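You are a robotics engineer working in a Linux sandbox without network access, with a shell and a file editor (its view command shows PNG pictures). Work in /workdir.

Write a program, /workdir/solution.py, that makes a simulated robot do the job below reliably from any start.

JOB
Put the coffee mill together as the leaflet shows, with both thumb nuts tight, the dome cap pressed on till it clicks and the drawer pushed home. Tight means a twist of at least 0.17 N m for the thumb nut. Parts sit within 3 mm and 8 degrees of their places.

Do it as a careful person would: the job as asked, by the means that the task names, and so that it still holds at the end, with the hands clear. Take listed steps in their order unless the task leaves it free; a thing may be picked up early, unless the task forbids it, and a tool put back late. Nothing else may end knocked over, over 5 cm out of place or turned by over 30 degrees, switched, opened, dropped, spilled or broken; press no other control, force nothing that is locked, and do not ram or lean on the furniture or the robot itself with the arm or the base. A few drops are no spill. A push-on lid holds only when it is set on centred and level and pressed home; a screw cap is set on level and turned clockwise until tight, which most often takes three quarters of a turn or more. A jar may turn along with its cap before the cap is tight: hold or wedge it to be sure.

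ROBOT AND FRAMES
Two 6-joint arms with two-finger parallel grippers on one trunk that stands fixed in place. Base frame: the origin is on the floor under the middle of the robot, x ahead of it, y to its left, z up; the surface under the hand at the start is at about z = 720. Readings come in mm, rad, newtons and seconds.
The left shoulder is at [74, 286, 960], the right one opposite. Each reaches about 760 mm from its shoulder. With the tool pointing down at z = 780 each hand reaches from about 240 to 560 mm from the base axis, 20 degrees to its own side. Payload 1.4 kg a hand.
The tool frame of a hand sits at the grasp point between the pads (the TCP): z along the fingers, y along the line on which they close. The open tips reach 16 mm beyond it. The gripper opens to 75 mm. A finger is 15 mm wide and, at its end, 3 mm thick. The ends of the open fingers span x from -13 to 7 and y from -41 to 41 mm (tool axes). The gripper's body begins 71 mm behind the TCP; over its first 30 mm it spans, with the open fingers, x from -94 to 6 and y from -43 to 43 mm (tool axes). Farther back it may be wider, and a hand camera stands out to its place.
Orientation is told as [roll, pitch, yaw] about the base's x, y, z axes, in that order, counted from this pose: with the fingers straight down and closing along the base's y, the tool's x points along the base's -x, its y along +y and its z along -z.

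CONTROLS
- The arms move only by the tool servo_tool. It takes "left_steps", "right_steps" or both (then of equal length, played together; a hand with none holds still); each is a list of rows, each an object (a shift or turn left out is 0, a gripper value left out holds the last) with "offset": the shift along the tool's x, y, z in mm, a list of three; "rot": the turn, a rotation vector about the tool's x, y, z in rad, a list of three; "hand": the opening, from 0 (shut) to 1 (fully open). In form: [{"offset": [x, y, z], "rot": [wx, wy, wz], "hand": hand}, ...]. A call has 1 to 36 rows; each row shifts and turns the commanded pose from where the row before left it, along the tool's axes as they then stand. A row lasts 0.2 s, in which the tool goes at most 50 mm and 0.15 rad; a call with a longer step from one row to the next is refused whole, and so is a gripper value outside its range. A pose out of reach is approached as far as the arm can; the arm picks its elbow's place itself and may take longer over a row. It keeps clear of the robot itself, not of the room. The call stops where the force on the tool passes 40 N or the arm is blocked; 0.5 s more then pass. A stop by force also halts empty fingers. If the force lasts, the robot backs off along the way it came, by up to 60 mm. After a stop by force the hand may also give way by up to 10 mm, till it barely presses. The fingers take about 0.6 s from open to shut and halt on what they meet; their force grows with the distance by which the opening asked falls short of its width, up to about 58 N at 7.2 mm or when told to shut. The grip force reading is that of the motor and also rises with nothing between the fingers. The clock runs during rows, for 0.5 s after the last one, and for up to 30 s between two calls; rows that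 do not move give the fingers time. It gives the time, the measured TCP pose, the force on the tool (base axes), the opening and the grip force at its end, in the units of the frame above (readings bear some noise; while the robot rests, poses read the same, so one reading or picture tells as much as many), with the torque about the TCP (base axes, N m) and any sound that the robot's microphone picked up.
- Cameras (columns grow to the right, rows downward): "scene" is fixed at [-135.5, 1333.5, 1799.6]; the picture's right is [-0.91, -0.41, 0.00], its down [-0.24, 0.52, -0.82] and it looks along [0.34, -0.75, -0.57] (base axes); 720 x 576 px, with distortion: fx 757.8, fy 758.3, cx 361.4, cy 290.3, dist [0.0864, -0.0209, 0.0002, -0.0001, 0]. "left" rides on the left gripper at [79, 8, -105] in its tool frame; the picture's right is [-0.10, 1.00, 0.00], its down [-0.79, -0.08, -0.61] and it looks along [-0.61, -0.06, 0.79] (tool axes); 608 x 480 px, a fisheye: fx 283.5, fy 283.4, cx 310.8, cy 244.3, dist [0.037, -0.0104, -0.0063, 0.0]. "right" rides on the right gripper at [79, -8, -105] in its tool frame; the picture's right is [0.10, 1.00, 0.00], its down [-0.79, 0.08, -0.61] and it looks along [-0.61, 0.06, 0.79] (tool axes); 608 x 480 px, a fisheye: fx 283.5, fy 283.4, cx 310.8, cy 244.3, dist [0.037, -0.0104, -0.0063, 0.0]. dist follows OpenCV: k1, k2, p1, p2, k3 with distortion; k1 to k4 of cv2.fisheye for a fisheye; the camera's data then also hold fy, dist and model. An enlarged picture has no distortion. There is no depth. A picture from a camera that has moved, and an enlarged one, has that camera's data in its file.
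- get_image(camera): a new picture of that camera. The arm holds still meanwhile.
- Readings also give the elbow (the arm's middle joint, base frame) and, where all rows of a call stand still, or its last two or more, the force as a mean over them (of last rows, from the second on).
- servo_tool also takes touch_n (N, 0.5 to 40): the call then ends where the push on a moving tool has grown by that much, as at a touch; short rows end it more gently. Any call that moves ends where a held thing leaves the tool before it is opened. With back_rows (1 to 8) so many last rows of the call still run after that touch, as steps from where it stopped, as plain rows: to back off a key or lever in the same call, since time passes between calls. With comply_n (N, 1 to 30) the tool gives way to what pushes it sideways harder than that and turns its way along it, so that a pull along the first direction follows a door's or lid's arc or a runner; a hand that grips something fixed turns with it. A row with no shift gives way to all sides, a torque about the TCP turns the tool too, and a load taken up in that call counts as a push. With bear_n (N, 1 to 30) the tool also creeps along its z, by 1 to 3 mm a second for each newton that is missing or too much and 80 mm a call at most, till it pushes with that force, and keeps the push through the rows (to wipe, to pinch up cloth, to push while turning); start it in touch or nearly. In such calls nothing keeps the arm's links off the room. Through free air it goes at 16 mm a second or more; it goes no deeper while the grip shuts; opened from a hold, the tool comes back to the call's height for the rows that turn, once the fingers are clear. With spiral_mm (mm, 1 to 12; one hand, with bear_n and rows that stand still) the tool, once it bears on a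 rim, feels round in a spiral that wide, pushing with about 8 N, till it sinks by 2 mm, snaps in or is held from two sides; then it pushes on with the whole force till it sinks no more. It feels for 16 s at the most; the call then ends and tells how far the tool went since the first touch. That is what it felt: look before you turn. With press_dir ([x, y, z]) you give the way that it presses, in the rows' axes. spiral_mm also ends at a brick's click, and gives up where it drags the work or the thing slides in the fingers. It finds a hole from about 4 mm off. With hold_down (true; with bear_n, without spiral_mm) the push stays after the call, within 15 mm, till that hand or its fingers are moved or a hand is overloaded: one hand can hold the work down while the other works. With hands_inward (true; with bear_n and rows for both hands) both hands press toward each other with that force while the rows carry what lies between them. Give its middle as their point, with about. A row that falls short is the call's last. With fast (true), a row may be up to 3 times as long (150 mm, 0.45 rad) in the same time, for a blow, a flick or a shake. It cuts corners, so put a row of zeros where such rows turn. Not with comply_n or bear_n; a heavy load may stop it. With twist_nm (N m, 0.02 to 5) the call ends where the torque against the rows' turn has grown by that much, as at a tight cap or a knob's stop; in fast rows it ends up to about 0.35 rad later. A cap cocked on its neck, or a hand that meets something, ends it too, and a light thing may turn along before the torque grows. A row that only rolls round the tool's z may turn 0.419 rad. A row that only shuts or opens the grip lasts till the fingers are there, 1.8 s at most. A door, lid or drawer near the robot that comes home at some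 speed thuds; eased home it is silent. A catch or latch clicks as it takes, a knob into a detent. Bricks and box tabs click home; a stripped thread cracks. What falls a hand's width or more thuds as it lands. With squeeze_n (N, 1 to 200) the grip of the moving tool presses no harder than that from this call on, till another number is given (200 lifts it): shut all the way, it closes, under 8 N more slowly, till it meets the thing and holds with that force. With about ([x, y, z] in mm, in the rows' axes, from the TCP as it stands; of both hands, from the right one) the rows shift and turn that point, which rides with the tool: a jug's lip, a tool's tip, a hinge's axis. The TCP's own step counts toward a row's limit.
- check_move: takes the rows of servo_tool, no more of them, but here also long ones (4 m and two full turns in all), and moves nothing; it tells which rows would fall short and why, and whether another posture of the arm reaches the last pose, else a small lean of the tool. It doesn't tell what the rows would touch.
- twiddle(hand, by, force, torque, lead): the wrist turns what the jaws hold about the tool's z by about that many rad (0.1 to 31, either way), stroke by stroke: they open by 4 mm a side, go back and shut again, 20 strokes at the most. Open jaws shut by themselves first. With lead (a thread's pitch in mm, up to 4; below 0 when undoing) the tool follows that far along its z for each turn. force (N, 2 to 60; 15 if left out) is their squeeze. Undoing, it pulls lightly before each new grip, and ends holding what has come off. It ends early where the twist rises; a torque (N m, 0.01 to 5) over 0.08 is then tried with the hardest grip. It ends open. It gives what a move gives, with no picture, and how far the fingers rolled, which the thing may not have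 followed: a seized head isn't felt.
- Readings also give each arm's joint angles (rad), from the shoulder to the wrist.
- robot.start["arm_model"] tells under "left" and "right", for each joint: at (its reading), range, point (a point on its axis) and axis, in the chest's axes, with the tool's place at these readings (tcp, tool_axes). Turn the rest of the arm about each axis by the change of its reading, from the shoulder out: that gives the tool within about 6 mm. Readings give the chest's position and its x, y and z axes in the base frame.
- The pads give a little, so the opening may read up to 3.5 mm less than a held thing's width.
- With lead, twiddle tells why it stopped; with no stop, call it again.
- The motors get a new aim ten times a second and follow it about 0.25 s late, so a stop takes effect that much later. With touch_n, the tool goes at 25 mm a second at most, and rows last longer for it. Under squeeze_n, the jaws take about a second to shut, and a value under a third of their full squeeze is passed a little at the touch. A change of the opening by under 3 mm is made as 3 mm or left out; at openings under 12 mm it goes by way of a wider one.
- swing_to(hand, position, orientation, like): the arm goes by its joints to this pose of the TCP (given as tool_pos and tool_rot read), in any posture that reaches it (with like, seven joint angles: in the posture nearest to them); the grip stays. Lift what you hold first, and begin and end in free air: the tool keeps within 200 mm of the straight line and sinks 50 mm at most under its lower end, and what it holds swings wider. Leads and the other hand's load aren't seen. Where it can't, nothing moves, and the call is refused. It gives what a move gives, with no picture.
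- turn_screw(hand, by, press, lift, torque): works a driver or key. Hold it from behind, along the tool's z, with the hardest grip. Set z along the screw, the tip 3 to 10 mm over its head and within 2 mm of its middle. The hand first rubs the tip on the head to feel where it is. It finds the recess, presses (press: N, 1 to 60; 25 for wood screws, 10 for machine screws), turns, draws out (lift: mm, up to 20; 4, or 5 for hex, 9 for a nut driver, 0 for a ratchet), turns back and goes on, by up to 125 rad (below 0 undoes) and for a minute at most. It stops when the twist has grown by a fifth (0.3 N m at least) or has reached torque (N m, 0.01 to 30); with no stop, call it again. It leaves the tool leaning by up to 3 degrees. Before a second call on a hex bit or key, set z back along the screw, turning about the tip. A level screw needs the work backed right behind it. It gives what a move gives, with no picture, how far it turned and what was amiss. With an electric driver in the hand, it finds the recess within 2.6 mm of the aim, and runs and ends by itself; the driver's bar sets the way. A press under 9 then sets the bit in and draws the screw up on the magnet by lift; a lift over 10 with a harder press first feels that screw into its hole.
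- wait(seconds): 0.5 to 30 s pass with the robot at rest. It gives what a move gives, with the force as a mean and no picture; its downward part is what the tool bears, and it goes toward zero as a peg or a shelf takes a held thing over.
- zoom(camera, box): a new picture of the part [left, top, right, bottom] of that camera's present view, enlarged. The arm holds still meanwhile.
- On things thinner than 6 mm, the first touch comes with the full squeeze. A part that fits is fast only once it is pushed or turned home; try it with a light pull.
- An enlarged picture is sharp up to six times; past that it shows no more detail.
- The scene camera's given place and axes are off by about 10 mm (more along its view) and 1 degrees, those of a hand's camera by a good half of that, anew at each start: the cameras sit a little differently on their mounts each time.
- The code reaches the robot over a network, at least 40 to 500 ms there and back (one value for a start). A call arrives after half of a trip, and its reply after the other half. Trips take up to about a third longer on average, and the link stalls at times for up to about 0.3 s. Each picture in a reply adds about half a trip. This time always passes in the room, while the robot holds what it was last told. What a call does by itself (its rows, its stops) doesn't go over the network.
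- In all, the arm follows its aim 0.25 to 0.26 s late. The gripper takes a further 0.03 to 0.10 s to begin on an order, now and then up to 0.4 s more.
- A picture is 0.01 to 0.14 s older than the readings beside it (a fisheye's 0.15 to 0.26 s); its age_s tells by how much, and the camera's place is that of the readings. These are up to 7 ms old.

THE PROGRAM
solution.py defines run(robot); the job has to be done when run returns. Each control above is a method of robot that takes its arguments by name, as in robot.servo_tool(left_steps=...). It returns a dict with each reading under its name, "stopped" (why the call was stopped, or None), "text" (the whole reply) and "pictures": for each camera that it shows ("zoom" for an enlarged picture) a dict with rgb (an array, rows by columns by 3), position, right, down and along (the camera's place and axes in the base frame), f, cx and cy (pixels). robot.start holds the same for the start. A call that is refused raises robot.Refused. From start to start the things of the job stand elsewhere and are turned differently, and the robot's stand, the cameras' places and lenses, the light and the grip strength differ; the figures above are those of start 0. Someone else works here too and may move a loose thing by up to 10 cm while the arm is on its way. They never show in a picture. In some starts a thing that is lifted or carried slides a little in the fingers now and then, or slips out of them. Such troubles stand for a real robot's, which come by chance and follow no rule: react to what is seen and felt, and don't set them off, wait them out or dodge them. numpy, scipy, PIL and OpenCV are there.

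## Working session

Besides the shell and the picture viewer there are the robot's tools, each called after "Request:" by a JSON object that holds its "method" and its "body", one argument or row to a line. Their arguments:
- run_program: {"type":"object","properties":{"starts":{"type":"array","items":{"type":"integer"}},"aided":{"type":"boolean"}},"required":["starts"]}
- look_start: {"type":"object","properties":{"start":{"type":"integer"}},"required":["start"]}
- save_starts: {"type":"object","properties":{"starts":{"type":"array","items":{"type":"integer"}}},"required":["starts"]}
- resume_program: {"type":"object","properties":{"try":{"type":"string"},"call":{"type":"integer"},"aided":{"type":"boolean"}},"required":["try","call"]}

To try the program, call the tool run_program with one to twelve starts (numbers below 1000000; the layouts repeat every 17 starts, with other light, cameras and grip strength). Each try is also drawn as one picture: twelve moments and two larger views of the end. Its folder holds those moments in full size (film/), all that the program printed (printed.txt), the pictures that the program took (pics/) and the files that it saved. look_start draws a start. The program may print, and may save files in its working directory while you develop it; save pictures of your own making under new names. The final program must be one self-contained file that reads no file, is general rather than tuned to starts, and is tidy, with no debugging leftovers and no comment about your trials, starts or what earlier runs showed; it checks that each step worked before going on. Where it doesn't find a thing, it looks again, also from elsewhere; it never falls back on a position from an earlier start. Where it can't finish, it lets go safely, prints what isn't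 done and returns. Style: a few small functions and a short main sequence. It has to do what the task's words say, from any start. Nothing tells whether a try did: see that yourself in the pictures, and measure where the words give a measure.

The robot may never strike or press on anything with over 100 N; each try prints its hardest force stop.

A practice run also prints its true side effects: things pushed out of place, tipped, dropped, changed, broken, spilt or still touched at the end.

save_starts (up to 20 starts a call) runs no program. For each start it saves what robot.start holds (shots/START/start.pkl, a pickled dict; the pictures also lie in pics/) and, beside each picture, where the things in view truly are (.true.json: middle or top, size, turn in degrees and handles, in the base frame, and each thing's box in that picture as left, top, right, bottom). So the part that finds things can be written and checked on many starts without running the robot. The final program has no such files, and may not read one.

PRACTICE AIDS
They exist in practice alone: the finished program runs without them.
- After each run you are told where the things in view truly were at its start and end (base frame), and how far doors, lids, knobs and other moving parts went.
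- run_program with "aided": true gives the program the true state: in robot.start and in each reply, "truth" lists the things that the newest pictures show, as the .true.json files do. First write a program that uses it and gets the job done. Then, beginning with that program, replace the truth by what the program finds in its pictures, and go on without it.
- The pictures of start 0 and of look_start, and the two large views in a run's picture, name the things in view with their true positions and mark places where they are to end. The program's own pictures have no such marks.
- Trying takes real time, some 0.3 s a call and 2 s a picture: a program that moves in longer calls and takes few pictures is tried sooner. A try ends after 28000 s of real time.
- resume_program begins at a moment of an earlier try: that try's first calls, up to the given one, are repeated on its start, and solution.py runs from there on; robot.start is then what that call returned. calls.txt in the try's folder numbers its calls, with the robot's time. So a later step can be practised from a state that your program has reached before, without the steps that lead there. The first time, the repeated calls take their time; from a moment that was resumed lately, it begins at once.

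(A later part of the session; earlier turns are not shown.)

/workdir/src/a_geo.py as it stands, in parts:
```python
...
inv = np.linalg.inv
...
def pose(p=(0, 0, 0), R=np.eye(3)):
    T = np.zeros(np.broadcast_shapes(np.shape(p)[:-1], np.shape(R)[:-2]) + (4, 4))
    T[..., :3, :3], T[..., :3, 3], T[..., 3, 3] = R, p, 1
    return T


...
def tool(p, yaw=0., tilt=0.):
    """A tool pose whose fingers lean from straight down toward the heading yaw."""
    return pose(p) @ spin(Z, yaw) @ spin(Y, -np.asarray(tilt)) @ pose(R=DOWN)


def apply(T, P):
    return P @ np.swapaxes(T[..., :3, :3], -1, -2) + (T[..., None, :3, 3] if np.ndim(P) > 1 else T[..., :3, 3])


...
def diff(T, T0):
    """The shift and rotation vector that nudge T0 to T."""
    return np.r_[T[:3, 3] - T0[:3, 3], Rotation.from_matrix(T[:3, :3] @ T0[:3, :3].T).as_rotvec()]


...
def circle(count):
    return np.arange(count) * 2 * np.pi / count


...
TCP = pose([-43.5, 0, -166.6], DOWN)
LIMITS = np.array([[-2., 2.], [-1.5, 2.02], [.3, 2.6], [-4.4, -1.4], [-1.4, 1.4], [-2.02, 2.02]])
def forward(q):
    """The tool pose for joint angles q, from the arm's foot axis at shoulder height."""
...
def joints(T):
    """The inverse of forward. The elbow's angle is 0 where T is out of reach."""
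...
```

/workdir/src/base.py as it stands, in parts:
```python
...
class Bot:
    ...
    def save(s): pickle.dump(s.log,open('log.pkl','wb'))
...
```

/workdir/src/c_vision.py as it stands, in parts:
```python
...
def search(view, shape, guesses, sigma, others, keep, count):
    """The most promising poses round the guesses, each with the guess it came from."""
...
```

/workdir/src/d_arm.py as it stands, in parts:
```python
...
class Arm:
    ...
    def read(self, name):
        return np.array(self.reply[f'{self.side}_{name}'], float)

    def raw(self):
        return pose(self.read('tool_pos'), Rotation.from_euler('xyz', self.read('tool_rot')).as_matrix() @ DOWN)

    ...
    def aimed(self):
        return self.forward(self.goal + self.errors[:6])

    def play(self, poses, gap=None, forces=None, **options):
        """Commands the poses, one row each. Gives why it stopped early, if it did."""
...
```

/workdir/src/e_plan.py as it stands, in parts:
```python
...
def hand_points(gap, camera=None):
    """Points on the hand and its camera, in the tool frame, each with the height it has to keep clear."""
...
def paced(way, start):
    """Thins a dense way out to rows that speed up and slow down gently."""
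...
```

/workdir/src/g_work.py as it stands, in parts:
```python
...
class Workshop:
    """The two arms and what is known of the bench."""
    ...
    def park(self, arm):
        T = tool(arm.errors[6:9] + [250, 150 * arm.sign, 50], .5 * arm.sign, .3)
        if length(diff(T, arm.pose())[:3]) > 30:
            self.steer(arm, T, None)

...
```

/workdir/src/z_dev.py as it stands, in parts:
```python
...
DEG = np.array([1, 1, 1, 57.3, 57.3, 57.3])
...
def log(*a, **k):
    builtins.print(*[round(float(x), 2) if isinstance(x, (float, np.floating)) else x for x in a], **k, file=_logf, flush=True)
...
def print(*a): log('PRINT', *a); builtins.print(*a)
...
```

```bash
cd /workdir; cat src/c_vision.py; cat tools/mk.sh tools/ed.py tools/plans.py tools/nuts.py
```

```text
# ---------------------------------------------------------------- fitting shapes to pictures

FAINT = .065


class View:
    """A picture and the place of the camera that took it."""

    def __init__(self, picture, place):
        self.rgb, self.place, self.cache = picture['rgb'], place, {}
        self.focus, self.centre = picture['f'], np.array([picture['cx'], picture['cy']])
        self.fisheye = picture['dist'] if picture.get('model') == 'fisheye' else None
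        self.size = np.array(self.rgb.shape[1::-1])
        log = np.log(self.rgb.astype(np.float32) + 60)
        self.tones = cv2.GaussianBlur(2 * log - log.mean(2, keepdims=True), (0, 0), .9)

    def moved(self, T):
        view = copy.copy(self)
        view.place = T @ self.place
        return view

    def project(self, P):
        c = (P - self.place[:3, 3]) @ self.place[:3, :3]
        if self.fisheye is None:
            return c[..., :2] / np.maximum(c[..., 2:], 1e-3) * self.focus + self.centre
        a = np.arctan2(length(c[..., :2]), c[..., 2])[..., None]
        a = a * np.polyval([*self.fisheye[::-1], 1], np.minimum(a, 1.4) ** 2)
        return unit(c[..., :2]) * a * self.focus + self.centre

    def holds(self, u, border=3):
        return ((u > border) & (u < self.size - border)).all(-1)

    def contour(self, shape, T, others=()):
        """The shape's edge points that show: their indices, places, pixels and normals in the picture."""
        eye = self.place[:3, 3]
        front = ((apply(inv(T), eye) - shape.points)[:, None] * shape.normals).sum(2) > 0
        i = np.flatnonzero((front[:, 0] != front[:, 1]) | (shape.sharp & front[:, 0]))
        i = i[self.holds(self.project(apply(T, shape.points[i])))]
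        for other, place in [*others, (shape, T)]:
            i = i[~other.hides(place, eye, apply(T, shape.points[i]))]
        P = apply(T, shape.points[i])
        u = self.project(P)
        return i, P, u, unit(self.project(P + .1 * shape.tangents[i] @ T[:3, :3].T) - u)[:, ::-1] * [1, -1]

    def flow(self, P, centre):
        """How the pixels of P move with each shift, and with each turn about centre."""
        moves = [.01 * d + 0 * P for d in np.eye(3)] + [1e-4 * np.cross(d, P - centre) for d in np.eye(3)]
        return (self.project(P + np.array(moves)) - self.project(P)) / np.repeat([.01, 1e-4], 3)[:, None, None]

    def edges_across(self, u, normals, reach):
        """Offsets and strengths of the picture's edges along the normals at u."""
        step = max(1, reach / 12)
        offsets = np.arange(-14, 15) * step
        line = u[:, None] + offsets[:, None] * normals[:, None]
        tones = 0
        for side in (-2, 0, 2):
            q = (line + side * step * normals[:, None, ::-1] * [1, -1]).astype(np.float32)
            tones = tones + cv2.remap(self.tones, q, None, cv2.INTER_LINEAR, borderMode=cv2.BORDER_REPLICATE) / 3
        slope = length(tones[:, 2:] - tones[:, :-2])
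        a, b, c = slope[:, :-2], slope[:, 1:-1], slope[:, 2:]
        peak = np.clip(.5 * (a - c) / np.minimum(a - 2 * b + c, -1e-6), -.5, .5)
        return offsets[2:-2] + step * peak, b * ((b > a) & (b >= c))

    def edge_maps(self, cell):
        """For eight directions, how near each cell of the picture is to an edge of that direction."""
        if not self.cache:
            gx, gy = (cv2.Sobel(self.tones, cv2.CV_32F, k, 1 - k) / 4 for k in (1, 0))
            xx, xy, yy = (gx * gx).sum(2), (gx * gy).sum(2), (gy * gy).sum(2)
            power = xx + yy + 1e-9
            self.cache[0] = [(np.maximum(0, (np.cos(a) * (xx - yy) + 2 * np.sin(a) * xy) / power) ** 3
                              * power / (power + (1.5 * FAINT) ** 2)).astype(np.float32) for a in circle(8)]
        if cell not in self.cache:
            maps = np.array([cv2.GaussianBlur(cv2.dilate(m, np.ones((cell + 1, cell + 1)))[::cell, ::cell], (0, 0), .8)
                             for m in self.cache[0]])
            maps -= .6 * maps.mean(0)
            maps[:, [0, -1]] = maps[:, :, [0, -1]] = .05
            self.cache[cell] = maps
        return self.cache[cell]


def nearest_edge(offsets, strengths, expected, width):
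    merit = strengths ** 3 / (strengths ** 3 + FAINT ** 3) * (1 + .3 * np.log1p(strengths / FAINT))
    merit = merit / (1 + ((offsets - expected[:, None]) / width) ** 2) ** 2
    best = np.arange(len(merit)), merit.argmax(1)
    return offsets[best], merit[best]


def refine(sights, T, sigma, prior=None, reaches=(12, 6, 4)):
    """Pulls T onto the edges in sights, a list of (view, shape, others). Gives T and the share of edges met."""
    prior, stiffness, score = T if prior is None else prior, np.diag(1 / np.square(sigma)), 0
    for reach in reaches:
        rows = []
        for view, shape, others in sights:
            i, P, u, normals = view.contour(shape, T, others)
            if len(i) >= 5:
                rows.append(((view.flow(P, T[:3, 3]) * normals).sum(2).T, shape.weights[i],
                             *view.edges_across(u, normals, reach)))
        if not rows:
            return T, 0
        J, weights, offsets, strengths = map(np.concatenate, zip(*rows))
        d = np.zeros(6)
        for width in reach * np.array([.8, .6, .45, .35, .25]):
            y, w = nearest_edge(offsets, strengths, J @ d, width)
            w = w * weights / width ** 2
            d = np.linalg.solve(J.T * w @ J + stiffness, J.T * w @ y - stiffness @ diff(T, prior))
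        T = nudge(T, d)
        met = nearest_edge(offsets, np.minimum(strengths, 2 * FAINT), J @ d, 2.5)[1] / 1.18
        score = met @ weights / max(weights.sum(), shape.least)
    return T, score


def search(view, shape, guesses, sigma, others, keep, count):
    """The most promising poses round the guesses, each with the guess it came from."""
    outlines = []
    for T in guesses:
        i, P, u, normals = view.contour(shape, T, others)
        if len(i) >= 10:
            total = np.cumsum(shape.weights[i])
            k = np.searchsorted(total, np.linspace(0, total[-1], 122)[1:-1])
            flow = view.flow(P[k], T[:3, 3]) * np.array(sigma)[:, None, None]
            direction = np.round(np.arctan2(normals[k, 1], normals[k, 0]) / np.pi * 8).astype(int) % 8
            outlines.append((T, u[k], flow.astype(np.float32), direction))
    if not outlines:
        return []
    spread = np.median(length(outlines[0][2]), axis=1) + 1e-6
    first = int(np.clip(2 ** np.round(np.log2(spread.max() / 5)), 2, 16))
    seeds, width, count = [(k, np.zeros(6)) for k in range(len(outlines))], 1, max(300, count // len(outlines))
    for cell in (first, max(2, first // 2), max(2, first // 4)):
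        maps, found = view.edge_maps(cell), []
        for k, seed in seeds:
            _, u, flow, direction = outlines[k]
            z = np.r_[[seed], seed + width * RNG.standard_normal((count, 6))].astype(np.float32)
            q = np.clip(((u + np.tensordot(z, flow, 1)) / cell + .5).astype(int), 0, np.array(maps.shape[:0:-1]) - 1)
            merit = maps[direction, q[..., 1], q[..., 0]].mean(1) - .002 * (z * z).sum(1)
            found += [(merit[j], k, z[j]) for j in np.argsort(-merit)[:40]]
        seeds = []
        for _, k, z in sorted(found, key=lambda entry: -entry[0]):
            if len(seeds) < 16 and all(k != k1 or length(np.tensordot(z - z1, outlines[k][2], 1)).mean() > 1.5 * cell
                                       for k1, z1 in seeds):
                seeds.append((k, z))
        width, count = np.minimum(.6, .8 * cell / spread), 250
    return [(nudge(outlines[k][0], z * sigma), outlines[k][0]) for k, z in seeds[:keep]]


def fit(view, shape, guesses, sigma, others=(), keep=4, count=4000):
    """The pose within about sigma of one of the guesses that matches the view best, and its score."""
    results = [refine([(view, shape, others)], T, sigma, guess)
               for T, guess in search(view, shape, guesses, sigma, others, keep, count)]
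    return max(results, key=lambda result: result[1], default=(guesses[0], 0))
#!/bin/bash
# dev build: all modules + dev hooks + given extra files
cd /workdir; cat src/[a-y]_*.py src/z_dev.py "$@" > solution.py; python -c "import ast;ast.parse(open('solution.py').read())"
def sub(f,a,b,n=1):
    f=f if '/' in f else '/workdir/src/'+f+'.py'
    s=open(f).read(); assert a in s,(f,a); open(f,'w').write(s.replace(a,b,n))
def between_(f,a,b,new):
    """replace from the start of a up to (not including) b"""
    f=f if '/' in f else '/workdir/src/'+f+'.py'
    s=open(f).read(); i=s.index(a); j=len(s) if b is None else s.index(b,i+1); open(f,'w').write(s[:i]+new+s[j:])
# simulates the planner on saved 'found' checkpoints, assuming perfect execution
exec(open('/workdir/tools/lib.py').read())
for path in sys.argv[1:]:
    shop = restore(None, path); out = []; t0 = time.time()
    for part in shop.parts:
        if part.carrier is shop.mill: continue
        if part.local is None: out.append(part.name + ' UNKNOWN'); part.pose = part.goal(shop, 0); part.hand_to(shop.mill); continue
        s = part.name
        for k in range(5):
            b = in_the_way(shop, part)
            if b:
                plan = plan_for(shop, b[0], True); s += f' [aside {b[0].name} {plan.cost:.0f}]'
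                if plan.place is not None: b[0].pose = upright_or_resting(b[0], plan.place)
                continue
            plan = plan_for(shop, part); s += f' {plan.arm.side[0] if plan.arm else "-"}{plan.cost:.0f}' + ('t' if part.slack < SLACK else '')
            if not np.isfinite(plan.cost): break
            if plan.place is None: part.seat = plan.seat; break
            part.pose = grounded(part, upright_or_resting(part, plan.place)); s += f'>lean{lean(part.pose)*57.3:.0f}'
        part.pose = part.goal(shop, 0)
        if part.name == 'nut':
            arm, g, a, b = best_stroke(shop, part); s += f' ({arm.side[0]} t{180-lean(g)*57.3:.0f} {a*57.3:.0f}..{b*57.3:.0f})'
        if part.name == 'crank':
            for ang in (-.7, .7):
                P = part.pose @ spin(Z, ang)
                i = np.flatnonzero((part.grasps[:, 0, 3] > 50) & np.isfinite(part.shut_out(P))); T = P @ part.grasps[i]
                s += ' aim%.0f' % np.min([part.flaws[i] + effort(arm, shop.terrain(part), T, 40, turned(T, -ang, P[:3, 3])) for arm in shop.arms])
        part.hand_to(shop.mill); out.append(s)
    print(path.split('/')[1], ' | '.join(out), f'{time.time()-t0:.0f}s')
# compact view of the nut strokes in a log
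import sys, re
for path in sys.argv[1:]:
    print('==', path); out = ''; on = False
    for l in open(path):
        if l.startswith('stroke'): on = True; out += '\n' + l.strip() + ': '
        elif l.startswith('CHECKPOINT') and on: on = False; out += ' ' + ' '.join(l.split()[1:2] + l.split()[5:7])
        elif not on: continue
        elif re.match(r' d\d+ nut', l): out += ' h%.1f ' % (float(re.search(r'at \[(.*?)\]', l).group(1).split()[2]) - 4)
        elif l.startswith('   #'):
            m = re.search(r'row (\d+) \(.*?\): (\w+ \w+ \w+)', l); out += '<%s %s>' % (m.group(1), m.group(2).split()[1][:5]) if m else '<?>'
        elif l.startswith('   light'): out += 'L' if 'True' in l else 'l'
        elif l.startswith('   firm'): out += 'F' if 'True' in l else 'f'
        elif l.startswith('   astray'): out += 'A'
        elif l.startswith('PRINT'): out += l.strip()[19:]
    print(out)
```

```bash
cd /workdir; ls runs | tail -15; df -h /workdir | tail -1; du -sh runs; grep -n "fall\|short" -r runs/031_start13/calls.txt | head -5; head -c 1500 runs/031_start13/calls.txt
```

```text
028_start8
029_start2
029_start5
030_start2
030_start5
031_start1
031_start10
031_start11
031_start12
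031_start13
031_start15
031_start16
031_start4
031_start8
031_start9
/dev/vda        252G   11G   71G  14% /
9.2G	runs
1 3.6 s servo_tool
2 5.7 s servo_tool
3 7.1 s servo_tool
4 7.5 s zoom
5 9.2 s servo_tool
6 9.5 s zoom
7 10.4 s get_image
8 13.7 s servo_tool
9 14.1 s get_image
10 18.0 s servo_tool
11 18.3 s get_image
12 22.7 s servo_tool
13 23.0 s get_image
14 26.2 s servo_tool
15 26.5 s get_image
16 30.7 s servo_tool
17 33.6 s servo_tool
18 35.1 s servo_tool
19 35.5 s zoom
20 37.1 s servo_tool
21 37.5 s zoom
22 38.6 s get_image
23 42.0 s servo_tool
24 42.3 s get_image
25 46.2 s servo_tool
26 46.6 s get_image
27 50.9 s servo_tool
28 51.2 s get_image
29 54.3 s servo_tool
30 54.7 s get_image
31 59.2 s servo_tool
32 61.9 s servo_tool
33 62.3 s get_image
34 63.0 s zoom
35 67.5 s zoom
36 71.0 s zoom
37 75.2 s zoom
38 79.5 s zoom
39 85.4 s servo_tool
40 85.7 s get_image
41 86.4 s zoom
42 91.6 s zoom
43 94.1 s zoom
44 99.6 s servo_tool
45 102.5 s servo_tool
46 102.9 s get_image
47 103.7 s zoom
48 110.0 s zoom
49 118.9 s zoom
50 128.0 s servo_tool
51 128.4 s zoom
52 130.2 s servo_tool
53 131.7 s servo_tool
54 132.8 s servo_tool
55 133.1 s zoom
56 134.8 s servo_tool
57 136.8 s servo_tool
58 137.2 s zoom
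59 140.7 s servo_tool
60 148.8 s servo_tool
61 149.1 s get_image
62 149.8 s zoom
63 151.7 s servo_tool
64 152.7 s servo_tool
65 154.0 s servo_tool
66 154.3 s get_image
67 155.8 s servo_tool
68 156.1 s get_image
69 157.9 s servo_tool
70 159.4 s servo_tool
71 160.4 s servo_tool
72 161.7 s servo_tool
73 163.0 s servo_tool
74 164.0 s servo_tool
75 165.5 s servo_tool
76 167.1 s servo_tool
77 168.4 s servo_
```

```bash
cd /workdir; grep -n "PLAN\|PRINT\|CHECKPOINT\|   off\|#" runs/031_start13/log.txt | cut -c1-210 | sed -n 1,200p | awk 'NR>=45 && NR<=110'
```

```text
514:   #828 left servo_tool F[-0.3  0.4  0.1] M[0.01, 0.0, -0.02] gap 22.3 :: stopped in row 11 (left hand): the torque grew by the amount asked; the commanded pose is now the measured one
518:CHECKPOINT 6nut 833 pics 213 t 1769.0 cpu 116.42
519:PLAN collar left cost 3.82 G [ 1.5  5.5 18.3] tilt 35.99 w 33 place None
523:   off [-6.5 15.9 -1.6  0.5  0.2 -0.2]
525:   off [-6.5 16.  -1.6  0.4  0.2 -0.3]
527:   off [-6.5 16.  -1.6  0.3  0.1 -0.3]
529:PRINT Trying again: the collar has slipped.
533:PLAN collar right cost 3.13 G [-2.4 -4.2 15.1] tilt 29.99 w 33 place None
537:   off [ 1.1 -2.6  1.8 -0.1 -0.1 -0.8]
539:   off [ 1.2 -2.1  1.9 -0.6 -0.2 -0.2]
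541:   off [ 1.2 -2.2  1.8  0.1 -0.2 -0. ]
543:   #897 right servo_tool F[-0.3 -0.1  0.9] M[0.0, 0.01, 0.01] gap 0.0 :: stopped in row 6 (right hand): the held thing left the tool; the commanded pose is now the measured one
544:PRINT Trying again: the hand met something.
548:PLAN collar left cost 5.29 G [ 2.   7.4 19. ] tilt 47.99 w 33 place None
552:   off [-6.2  4.3 -3.  -1.1  0.3  0.5]
554:   off [-6.6  3.9 -2.6 -1.7 -0.3 -0.5]
556:   off [-6.7  3.8 -2.4 -2.  -0.6 -0.8]
559:CHECKPOINT collar_held 934 pics 231 t 1927.2 cpu 129.17
593:CHECKPOINT collar_in 977 pics 242 t 1996.3 cpu 133.18
594:CHECKPOINT 7collar 977 pics 242 t 1996.3 cpu 133.2
595:PLAN crank left cost 10.99 G [71.4  6.  32.3] tilt 35.99 w 24 place [-237.3  191.8  -85.3]
599:   off [-15.   15.6  -2.1  10.5   4.8   5.5]
601:   off [ 4.8 -5.7 -1.4 -0.8  1.3 -3.1]
603:   off [-1.4  4.  -0.7 -1.2  0.7 -4.6]
608:PLAN crank right cost 4.05 G [74.9 -3.3 28.8] tilt 23.99 w 24 place None
611:   off [-61.2  17.2  -0.2   0.9  -0.1   5.3]
613:   off [-60.5  16.   -1.   -0.1  -0.    5. ]
615:   off [-62.   15.8  -2.6   0.    0.3   5.1]
617:PRINT Trying again: the crank has slipped.
623:PLAN crank right cost 4.04 G [75.7 -2.7 28.8] tilt 23.99 w 24 place None
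626:   off [-10.6  11.3 -10.3  -0.1  -0.1   2.4]
628:   off [-10.4  11.7 -10.3  -0.   -0.2   4.5]
630:   off [-10.2  12.7 -10.2   1.2   0.5   2.8]
632:PRINT Trying again: the crank has slipped.
637:PRINT Trying again: the crank is not where it was.
643:PLAN crank right cost 5.37 G [78.  -5.  26.7] tilt 35.99 w 24 place None
646:   off [-33.5  11.8  -9.1   1.2   1.   -4.3]
648:   off [-39.2  11.9  -8.4   0.4  -1.4  -9.2]
650:   off [-38.1   6.9  -8.9   1.6  -1.    8.6]
652:PRINT Trying again: the crank has slipped.
658:PLAN crank left cost 6.1 G [71.2 -6.9 26.7] tilt 35.99 w 24 place None
661:   off [ 1.6  0.3  1.5  0.4 -1.3 -0.7]
664:CHECKPOINT crank_held 1180 pics 277 t 2309.3 cpu 166.01
666:PRINT Trying again: the case is not where it was.
671:PRINT Trying again: the crank is not where it was.
673:PRINT Trying again: the case is not where it was.
674:PRINT Not done: crank, cap.
```

```bash
cd /workdir; python - <<'E'
import pickle
s=pickle.load(open('shots/0/start.pkl','rb'))
print(s['text'][:3000]); print(s['arm_model'])
E
cat tools/lib.py
```

```text
t: 0.0
left_tool_pos: [272.8, 32.8, 985.5]
left_tool_rot: [0.0, -0.009, 0.0]
left_wrist_force: [-0.1, 0.5, -0.6]
left_wrist_torque: [-0.01, -0.02, -0.01]
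left_finger_gap: 75.0
left_finger_force: 0.1
left_joint angles: [0.808, 0.379, 0.0, 1.349, 1.407, 1.578, 0.806]
left_elbow: [141.0, 215.1, 1205.1]
right_tool_pos: [328.0, -221.9, 985.2]
right_tool_rot: [-0.003, -0.003, 0.0]
right_wrist_force: [-0.1, -0.3, 0.5]
right_wrist_torque: [0.0, 0.01, 0.0]
right_finger_gap: 75.0
right_finger_force: 0.0
right_joint angles: [0.248, 0.185, 0.0, 1.6, 1.353, 1.576, 0.248]
right_elbow: [125.8, -282.9, 1219.2]
chest position: [-0.0, 0.1, 959.9]
chest axes: [[1.0, -0.0002, 0.0], [0.0002, 1.0, 0.0], [0.0, 0.0, 1.0]]
{'left': {'at': [0.80774, 0.37874, 0.0, 1.34896, 1.40726, 1.57725, 0.80704], 'range': [[-2.58309, 3.01942], [-1.53589, 2.05949], [0.0, 0.0], [0.03491, 3.05433], [-1.53589, 1.53589], [0.03491, 3.10669], [-2.05949, 2.05949]], 'point': [[60.0, 300.0, -40.9], [73.8, 285.5, 0.0], [73.8, 285.5, 0.0], [141.3, 215.0, 245.3], [315.0, 33.3, 266.3], [342.6, 4.4, 192.6], [315.7, 33.0, 157.0]], 'axis': [[0.0, 0.0, -1.0], [0.7227, 0.6911, 0.0], [0.0, 0.0, 0.0], [0.7227, 0.6911, 0.0], [0.7227, 0.6911, 0.0], [0.6911, -0.7227, 0.0067], [-0.0092, 0.0004, 1.0]], 'slides': [False, False, False, False, False, False, False], 'tcp': [272.9, 33.0, 25.6], 'tool_axes': [[-1.0, 0.0006, -0.0092], [0.0006, 1.0, -0.0004], [0.0092, -0.0004, -1.0]]}, 'right': {'at': [0.24784, 0.18518, 0.0, 1.60117, 1.35211, 1.57551, 0.24801], 'range': [[-2.58309, 3.01942], [-1.53589, 2.05949], [0.0, 0.0], [0.03491, 3.05433], [-1.53589, 1.53589], [0.03491, 3.10669], [-2.05949, 2.05949]], 'point': [[60.0, -300.0, -40.9], [79.4, -295.1, 0.0], [79.4, -295.1, 0.0], [126.5, -283.1, 259.5], [371.0, -221.3, 265.7], [409.5, -211.6, 191.8], [371.4, -221.4, 156.4]], 'axis': [[0.0, 0.0, 1.0], [-0.2452, 0.9695, 0.0], [0.0, 0.0, 0.0], [-0.2452, 0.9695, 0.0], [-0.2452, 0.9695, 0.0], [-0.9695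, -0.2452, -0.0032], [0.0043, -0.0039, -1.0]], 'slides': [False, False, False, False, False, False, False], 'tcp': [327.9, -221.9, 25.2], 'tool_axes': [[-1.0, 0.0003, -0.0043], [0.0003, 1.0, -0.0039], [0.0043, -0.0039, -1.0]]}}
import glob,json,pickle,sys,os,time
for f in sorted(glob.glob('/workdir/src/[a-y]_*.py')): exec(open(f).read())
_cwd=os.getcwd();os.chdir('/tmp');exec(open('/workdir/src/z_dev.py').read());os.chdir(_cwd)
log=print=builtins.print
def note(*a,**k): pass
np.set_printoptions(precision=2,suppress=True,linewidth=170)
DEG=np.array([1,1,1,57.3,57.3,57.3])
def load_pic(png):
    d=json.load(open(png[:-4]+'.json'));d['rgb']=cv2.imread(png)[...,::-1].copy();return d
def unslim(d): return View(dict(d,rgb=cv2.imdecode(d['png'],1)),d['place'])
def draw(view, items, others=(),gamma=1):
    im = (255*(view.rgb/255.)**gamma).astype(np.uint8).copy()
    for shape, T in items:
        for u in view.contour(shape, T, others)[2]:
            cv2.circle(im, tuple(np.round(u * 16).astype(int)), 12, (0, 255, 0), -1, cv2.LINE_AA, 4)
    return im
def sheet(ims,out,cols,w,flip=True):
    ims=[cv2.resize(i[::-1,::-1] if flip else i,(w,int(w*i.shape[0]/i.shape[1])),interpolation=cv2.INTER_AREA if w<i.shape[1] else cv2.INTER_CUBIC) for i in ims]
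    h=max(i.shape[0] for i in ims);S=np.zeros((h*-(-len(ims)//cols),w*cols,3),np.uint8)
    for k,i in enumerate(ims): S[k//cols*h:k//cols*h+i.shape[0],k%cols*w:k%cols*w+w]=i
    cv2.imwrite(out,S[...,::-1])
```

```bash
cd /workdir; mkdir -p old/v5; cp src/*.py old/v5/; cat > /tmp/m.py <<'E'
def main(robot):
    shop = Workshop(robot); out = []
    for arm in shop.arms: shop.park(arm)
    rng = np.random.default_rng(int(abs(robot.start['left_tool_pos'][0]) * 10) + int(time.time()) % 1000)
    for arm in shop.arms:
        n = 0
        while n < 260:
            p = rng.uniform([170, -520, 725], [650, 520, 950]); 
            if n % 2 == 0: p = rng.uniform([170, -250, 725], [480, 100, 900]) * [1, arm.sign, 1]
            T = tool(p, rng.uniform(-np.pi, np.pi), rng.uniform(0, 1.1))
            q = joints(pose(-arm.foot) @ T)
            if np.minimum(q - LIMITS[:, 0], LIMITS[:, 1] - q).min() < .03: continue
            n += 1
            d = diff(inv(arm.raw()) @ T, np.eye(4))
            try: text = robot.check_move(**{arm.side + '_steps': [{'offset': d[:3].tolist(), 'rot': d[3:].tolist()}]})['text']
            except robot.Refused as e: text = 'REFUSED ' + str(e)
            out.append((arm.side, T, q, text))
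    pickle.dump(out, open('checks.pkl', 'wb'))
    arm = shop.arms[1]
    B = pose(arm.errors[6:9] - arm.foot)
    for p in ([330, -60, 860], [300, -150, 860], [260, -220, 860]):
        T = B @ tool(p, -1.0, .5)
        way = arm.forward(np.linspace(arm.joints(arm.pose()), arm.joints(T), 60))
        arm.play(paced(way[1:], arm.aimed()))
        log(p, diff(arm.pose(), T) * DEG, arm.reply['text'], list(arm.reply.keys()))
E
tools/mk.sh /tmp/m.py
```

```text
(no output)
```

Request:
{"method": "run_program", "body": {
  "starts": [13,16],
  "aided": true
}}

```text
start 13: the program ran to its end; ended at 201 s after 525 calls; force stops 0; side effects: none; picture: runs/032_start13/film.png
truly, at the start (base frame, mm): brass bush middle [403.0, -95.0, 737.0], turned 25.0 degrees; ring burr middle [609.0, -296.0, 746.0], turned -146.0 degrees; burr spindle middle [566.0, -206.0, 777.0], turned -173.0 degrees; bean hopper middle [465.0, 148.0, 758.0], turned -90.0 degrees; notched collar middle [275.0, -319.0, 724.0], turned 130.0 degrees; mill crank middle [372.0, -219.0, 737.0], turned -102.0 degrees; grounds drawer middle [427.0, 347.0, 753.0], turned 107.0 degrees; thumb nut middle [524.0, -139.0, 739.0], turned 87.0 degrees; thumb nut middle [524.0, -285.0, 739.0], turned 172.0 degrees; dome cap middle [478.0, -207.0, 740.0], turned 97.0 degrees; coffee mill case middle [535.0, -15.0, 777.0], turned -90.0 degrees; mill board middle [500.0, -15.0, 726.0], turned -90.0 degrees
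truly, at the end (base frame, mm): brass bush middle [403.0, -95.0, 737.0], turned 25.0 degrees; ring burr middle [609.0, -296.0, 746.0], turned -146.0 degrees; burr spindle middle [566.0, -206.0, 777.0], turned -173.0 degrees; bean hopper middle [465.0, 148.0, 758.0], turned -90.0 degrees; notched collar middle [275.0, -319.0, 724.0], turned 130.0 degrees; mill crank middle [372.0, -219.0, 737.0], turned -102.0 degrees; grounds drawer middle [427.0, 347.0, 753.0], turned 107.0 degrees; thumb nut middle [524.0, -139.0, 739.0], turned 87.0 degrees; thumb nut middle [524.0, -285.0, 739.0], turned 172.0 degrees; dome cap middle [478.0, -207.0, 740.0], turned 97.0 degrees; mill board middle [500.0, -15.0, 726.0], turned -90.0 degrees; coffee mill case middle [535.0, -15.0, 777.0], turned -90.0 degrees; teal gym shorts middle [609.0, -524.0, 754.0], its own corners (two of the hem, then the upper outer ends) [[563.0, -514.0, 721.0], [572.0, -643.0, 721.0], [676.0, -643.0, 725.0], [702.0, -494.0, 722.0]], the middle of its top edge [629.0, -600.0, 721.0], 18% lying open

start 16: the program ran to its end; ended at 257 s after 525 calls; force stops 0; side effects: none; picture: runs/032_start16/film.png
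truly, at the start (base frame, mm): brass bush middle [394.0, 57.0, 725.0], turned 53.0 degrees; ring burr middle [516.0, -314.0, 746.0], turned -73.0 degrees; burr spindle middle [454.0, -114.0, 777.0], turned 81.0 degrees; bean hopper middle [515.0, 198.0, 758.0], turned -90.0 degrees; notched collar middle [370.0, -293.0, 724.0], turned 116.0 degrees; mill crank middle [386.0, -190.0, 735.0], turned 36.0 degrees; grounds drawer middle [423.0, 359.0, 751.0], turned -110.0 degrees; thumb nut middle [501.0, -173.0, 739.0], turned 18.0 degrees; thumb nut middle [559.0, -159.0, 739.0], turned -164.0 degrees; dome cap middle [607.0, -57.0, 740.0], turned 64.0 degrees; coffee mill case middle [585.0, 35.0, 777.0], turned -90.0 degrees; mill board middle [550.0, 35.0, 726.0], turned -90.0 degrees
truly, at the end (base frame, mm): brass bush middle [394.0, 57.0, 725.0], turned 53.0 degrees; ring burr middle [516.0, -314.0, 746.0], turned -73.0 degrees; burr spindle middle [454.0, -114.0, 777.0], turned 81.0 degrees; bean hopper middle [515.0, 198.0, 758.0], turned -90.0 degrees; notched collar middle [370.0, -293.0, 724.0], turned 116.0 degrees; mill crank middle [386.0, -190.0, 735.0], turned 36.0 degrees; grounds drawer middle [423.0, 359.0, 751.0], turned -110.0 degrees; thumb nut middle [501.0, -173.0, 739.0], turned 18.0 degrees; thumb nut middle [559.0, -159.0, 739.0], turned -164.0 degrees; dome cap middle [607.0, -57.0, 740.0], turned 64.0 degrees; mill board middle [550.0, 35.0, 726.0], turned -90.0 degrees; coffee mill case middle [585.0, 35.0, 777.0], turned -90.0 degrees; teal gym shorts middle [659.0, -474.0, 754.0], its own corners (two of the hem, then the upper outer ends) [[613.0, -464.0, 721.0], [622.0, -593.0, 721.0], [726.0, -593.0, 725.0], [752.0, -444.0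, 722.0]], the middle of its top edge [679.0, -550.0, 721.0], 18% lying open
```

```bash
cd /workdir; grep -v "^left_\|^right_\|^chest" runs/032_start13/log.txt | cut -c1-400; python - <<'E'
import pickle,collections,re
C=collections.Counter()
for s in (13,16):
    for side,T,q,text in pickle.load(open(f'/workdir/runs/032_start{s}/checks.pkl','rb')):
        C[re.sub(r'-?\d+\.?\d*','N',text)[:330]]+=1
for k,v in C.most_common(12): print(v,k,'\n')
E
```

```text
[330, -60, 860] [ 1.9  0.3  3.1 -0.1 -0.3  0.4] t: 197.4
left joints allow a turn about the tool's z of: [1.92, -2.094]
[300, -150, 860] [ 0.6 -0.1  1.6 -0.2 -0.2  0. ] t: 199.4
left joints allow a turn about the tool's z of: [2.094, -1.92]
[260, -220, 860] [ 1.1 -1.   4.3 -0.6 -0.1 -0.3] t: 201.3
left joints allow a turn about the tool's z of: [2.269, -1.92]
END wall 166.19 calls 5 pics 0 t 201.3 cpu 1.87
852 every row is in reach 

38 right hand would fall short: row N (row N: the arm would meet the robot's body; short by N mm and N rad; no clear posture reaches the last pose from here; it does with the tool turned by [N, N, N] rad about the base axes) 

38 left hand would fall short: row N (row N: the arm would meet the robot's body; short by N mm and N rad; no clear posture reaches the last pose from here; it does with the tool turned by [N, N, N] rad about the base axes) 

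36 right hand would fall short: row N (row N: the arm would meet the robot's body; short by N mm and N rad; no clear posture reaches the last pose from here) 

32 left hand would fall short: row N (row N: the arm would meet the robot's body; short by N mm and N rad; no clear posture reaches the last pose from here) 

10 right hand would fall short: row N (row N: the arm would meet the robot's body; short by N mm and N rad; another posture of the arm reaches the last pose) 

9 right hand would fall short: row N (row N: joint N at its end (N is at the shoulder); short by N mm and N rad; another posture of the arm reaches the last pose) 

6 left hand would fall short: row N (row N: the arm would meet the robot's body; short by N mm and N rad; another posture of the arm reaches the last pose) 

5 left hand would fall short: row N (row N: joint N at its end (N is at the shoulder); short by N mm and N rad; another posture of the arm reaches the last pose) 

4 left hand would fall short: row N (row N: joint N at its end (N is at the shoulder); short by N mm and N rad; no clear posture reaches the last pose from here) 

4 left hand would fall short: row N (row N: joint N at its end (N is at the shoulder); short by N mm and N rad; no clear posture reaches the last pose from here; it does with the tool turned by [N, N, N] rad about the base axes) 

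3 right hand would fall short: row N (row N: joint N at its end (N is at the shoulder); short by N mm and N rad; no clear posture reaches the last pose from here) 
```

```bash
cd /workdir; cat > /tmp/a.py <<'E'
exec(open('/workdir/tools/lib.py').read())
import re
D=[]
for s in (13,16): D+=pickle.load(open(f'/workdir/runs/032_start{s}/checks.pkl','rb'))
rows=[]
for side,T,q,text in D:
    sg=1 if side=='left' else -1
    body='body' in text; noclear='no clear' in text
    m=re.search(r'short by ([\d.]+) mm and ([\d.]+)',text)
    W=(T@inv(TCP))[:3,3]
    cam=apply(T,np.array([79,8*sg,-105.]))
    P=apply(T,hand_points(75)[0])
    rows.append((sg,body,noclear,float(m.group(1)) if m else 0,*T[:3,3]*[1,sg,1],*W*[1,sg,1],*cam*[1,sg,1],P[:,0].min(),*(q*[sg,1,1,1,sg,sg])))
R=np.array(rows);np.save('/tmp/R.npy',R)
np.set_printoptions(precision=1,linewidth=200,threshold=100000)
B=R[(R[:,1]==1)&(R[:,2]==1)]
print(len(B))
B=B[np.argsort(-B[:,7])]
print(B[:45,[0,3,4,5,6,7,8,9,10,11,12,13,14,15,16,17,18,19]])
im=np.full((700,1400,3),255,np.uint8)
for k,(a,b) in enumerate([(4,5),(7,8)]):
  for r in R:
    c=(0,0,255) if r[1] and r[2] else (0,200,255) if r[3] else (0,150,0)
    cv2.circle(im,(int(k*700+350-r[b]*.65),int(690-r[a])),3,c,-1)
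cv2.imwrite('/tmp/p.png',im)
E
python /tmp/a.py
```

```text
144
[[   1.    69.   259.2 -182.8  745.4  278.3 -184.2  916.6  166.7 -168.2  838.   230.6   -1.1    1.3    0.4   -1.8    0.1    1.1]
 [  -1.    19.   233.2 -126.7  763.8  271.6  -99.9  929.5  337.1  -63.7  814.3  154.7   -1.1    0.9    1.2   -2.1   -0.5   -1.4]
 [  -1.    19.   225.2   91.1  749.2  265.2   93.3  916.6  143.7   94.5  852.5  209.5   -0.8    0.5    2.    -2.5    0.     0.8]
 [  -1.   145.   297.  -183.5  734.1  263.2 -192.1  902.7  181.3 -204.7  793.2  220.2   -1.2    1.4    0.4   -1.8    0.5    1.4]
 [  -1.   152.   189.1 -106.   756.5  257.3   -0.4  874.1  266.3   -1.2  737.1  141.2   -1.     0.7    1.9   -3.3   -0.9   -0.8]
 [   1.     6.   230.9 -214.7  749.6  255.9 -139.6  902.5  279.2  -94.9  774.7  159.9   -1.2    1.     1.2   -2.8   -0.5   -0.6]
 [   1.   203.   176.3 -235.2  756.6  252.3 -164.4  893.9  277.8 -151.5  759.6  126.5   -1.2    1.1    1.    -2.5   -0.8   -1. ]
 [   1.    49.   294.1   12.   788.1  247.   -16.5  951.2  184.2  -45.2  832.5  203.9   -1.     0.6    1.6   -2.2    0.6    1.6]
 [  -1.    98.   269.1   31.1  740.8  246.6   19.9  911.1  163.7  -12.3  806.5  203.7   -1.     0.6    1.8   -2.5    0.4    1.4]
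 [   1.    20.   214.1 -129.5  751.6  246.5 -147.3  919.8  145.1  -82.5  853.4  173.    -1.2    1.1    0.9   -2.     0.     0.7]
 [   1.    99.   218.   -78.5  738.3  242.9  -56.9  907.3  311.5   -8.2  798.7  130.6   -1.1    0.8    1.5   -2.4   -0.4   -1.3]
 [  -1.   127.   176.1   89.   748.9  241.8  145.7  897.6  279.8  167.9  767.5  117.3   -0.7    0.5    2.2   -2.5   -0.8   -1.8]
 [  -1.    33.   212.1   17.7  743.5  241.7   46.9  910.6  149.4  -32.9  847.6  159.5   -0.9    0.6    1.9   -2.5    0.     1.7]
 [  -1.    59.   191.5   82.1  799.5  239.7  132.2  957.   285.5  168.1  832.6  120.4   -0.8    0.2    2.2   -2.4   -0.7   -1.6]
 [  -1.   120.   235.2 -165.9  735.3  235.3 -165.9  907.5  142.4 -211.1  817.   180.    -1.2    1.2    0.7   -1.9    0.3    1.7]
 [  -1.   119.   260.7  -81.   747.8  233.2  -72.5  917.5  153.1  -39.2  811.   190.5   -1.1    0.7    1.5   -2.6    0.3    0.8]
 [  -1.    34.   212.2    8.1  781.5  233.1   91.2  930.8  251.6  132.1  801.   142.9   -0.9    0.3    2.3   -3.1   -0.6   -0.8]
 [  -1.     8.   285.4   -2.7  823.4  230.9   30.8  983.3  182.3   70.1  861.   187.7   -1.     0.3    2.    -2.9    0.3    0.4]
 [   1.    10.   260.9  165.8  802.9  228.7  201.3  968.3  185.1  261.3  852.7  183.7   -0.5   -0.1    2.5   -2.9   -0.2   -0.3]
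 [   1.    52.   219.6   -4.4  743.9  226.8   23.9  913.5  255.9  105.3  806.8  140.6   -1.     0.5    2.    -2.8   -0.3   -0.7]
 [   1.    26.   224.7  246.3  801.7  226.5  331.2  951.5  235.4  375.9  821.9  158.3    0.2    0.     2.4   -2.3   -0.8   -1.9]
 [  -1.    32.   198.   366.6  854.3  225.4  386.7 1023.1  124.8  322.9  954.7  149.4    0.5   -0.2    2.3   -2.1    0.     0.1]
 [   1.    90.   218.2   -1.7  733.   225.2   -3.   905.   121.9   24.5  818.9  177.9   -1.1    0.6    1.8   -2.6    0.2    0.9]
 [   1.    58.   221.4 -159.5  772.9  223.8 -151.4  944.9  259.5  -59.4  849.4  137.4   -1.2    0.9    1.1   -2.2   -0.2   -0.6]
 [   1.    61.   224.8 -132.3  748.8  223.1  -96.1  917.1  227.3  -14.2  806.9  157.1   -1.2    0.8    1.5   -2.7   -0.2   -0.3]
 [  -1.   126.   250.8   79.9  726.8  221.8  104.4  894.8  165.5  162.4  783.8  177.2   -0.9    0.4    2.3   -3.3    0.1    0.2]
 [   1.    71.   238.    80.8  762.5  221.2  105.4  932.1  179.6  180.8  825.1  163.1   -0.9    0.3    2.3   -3.    -0.    -0.1]
 [  -1.    88.   276.5 -183.4  802.1  218.9 -140.3  958.6  179.  -100.6  833.3  175.9   -1.2    0.8    1.3   -2.7    0.4    0.5]
 [   1.    81.   190.9  -18.6  751.   218.3   -0.3  920.   115.4  -59.5  850.8  143.9   -1.1    0.6    1.8   -2.4    0.1    1.7]
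 [  -1.   145.   280.1  -17.4  746.   217.6  -17.5  906.4  154.5   -9.7  784.7  174.4   -1.1    0.6    1.8   -2.8    0.6    1. ]
 [   1.    62.   215.8  133.8  740.9  216.8  135.6  913.1  161.9   46.9  823.7  146.    -0.8    0.4    2.3   -2.6    0.2    1.9]
 [  -1.     9.   230.7   71.5  813.   216.6   37.5  981.2  269.9  145.3  914.8  133.3   -1.     0.3    1.9   -2.3   -0.    -0.9]
 [   1.   196.   316.4 -224.8  778.   215.8 -201.5  915.8  190.3 -187.3  781.6  174.4   -1.3    1.1    0.9   -2.6    0.7    0.8]
 [   1.     9.   200.2   18.   851.1  215.3   36.4 1021.6  136.7  -47.2  946.1  139.    -1.     0.3    1.8   -2.     0.1    1.9]
 [   1.   150.   181.1 -146.7  796.5  214.   -77.4  950.6  243.5  -34.   823.7  109.2   -1.2    0.6    1.6   -2.8   -0.5   -0.7]
 [  -1.    79.   185.2  -89.2  846.8  213.8  -61.  1014.3  275.6  -11.2  902.2  100.5   -1.2    0.5    1.5   -2.2   -0.5   -1.1]
 [   1.    78.   213.9  -32.9  778.2  213.7  -32.   950.4  209.5   70.7  859.3  145.3   -1.1    0.5    1.7   -2.5   -0.1   -0.3]
 [  -1.   125.   194.9   16.6  757.4  213.7   57.7  923.6  252.5  123.1  809.2  113.8   -1.     0.4    2.1   -2.8   -0.4   -0.9]
 [   1.    41.   202.5  -78.6  824.5  213.3  -97.1  995.4  163.3    5.   918.3  137.    -1.2    0.7    1.3   -2.1    0.     0.2]
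 [   1.   139.   239.7  -87.   742.3  213.1  -61.5  910.5  159.9    0.4  800.   166.3   -1.2    0.7    1.7   -2.8    0.2    0.4]
 [   1.    31.   179.8  387.1  776.2  212.3  370.9  944.5  108.8  431.6  877.7  140.5    0.4   -0.     2.5   -2.5   -0.    -0.9]
 [   1.   114.   204.1   32.9  747.4  210.1   37.3  919.4  294.9   89.   824.5  106.    -1.1    0.5    2.    -2.5   -0.3   -1.5]
 [  -1.    29.   213.7  363.7  787.   208.8  390.6  957.   221.6  275.   884.   132.6    0.5   -0.     2.5   -2.5    0.1    1.2]
 [   1.    51.   215.2  -64.9  806.3  208.8  -39.3  976.4  195.2   47.9  871.2  142.7   -1.2    0.5    1.7   -2.6   -0.1   -0.2]
 [  -1.    30.   240.5  139.   788.4  207.4  128.6  957.1  126.2  111.2  847.6  164.5   -0.9    0.1    2.3   -2.6    0.4    1.1]]
```

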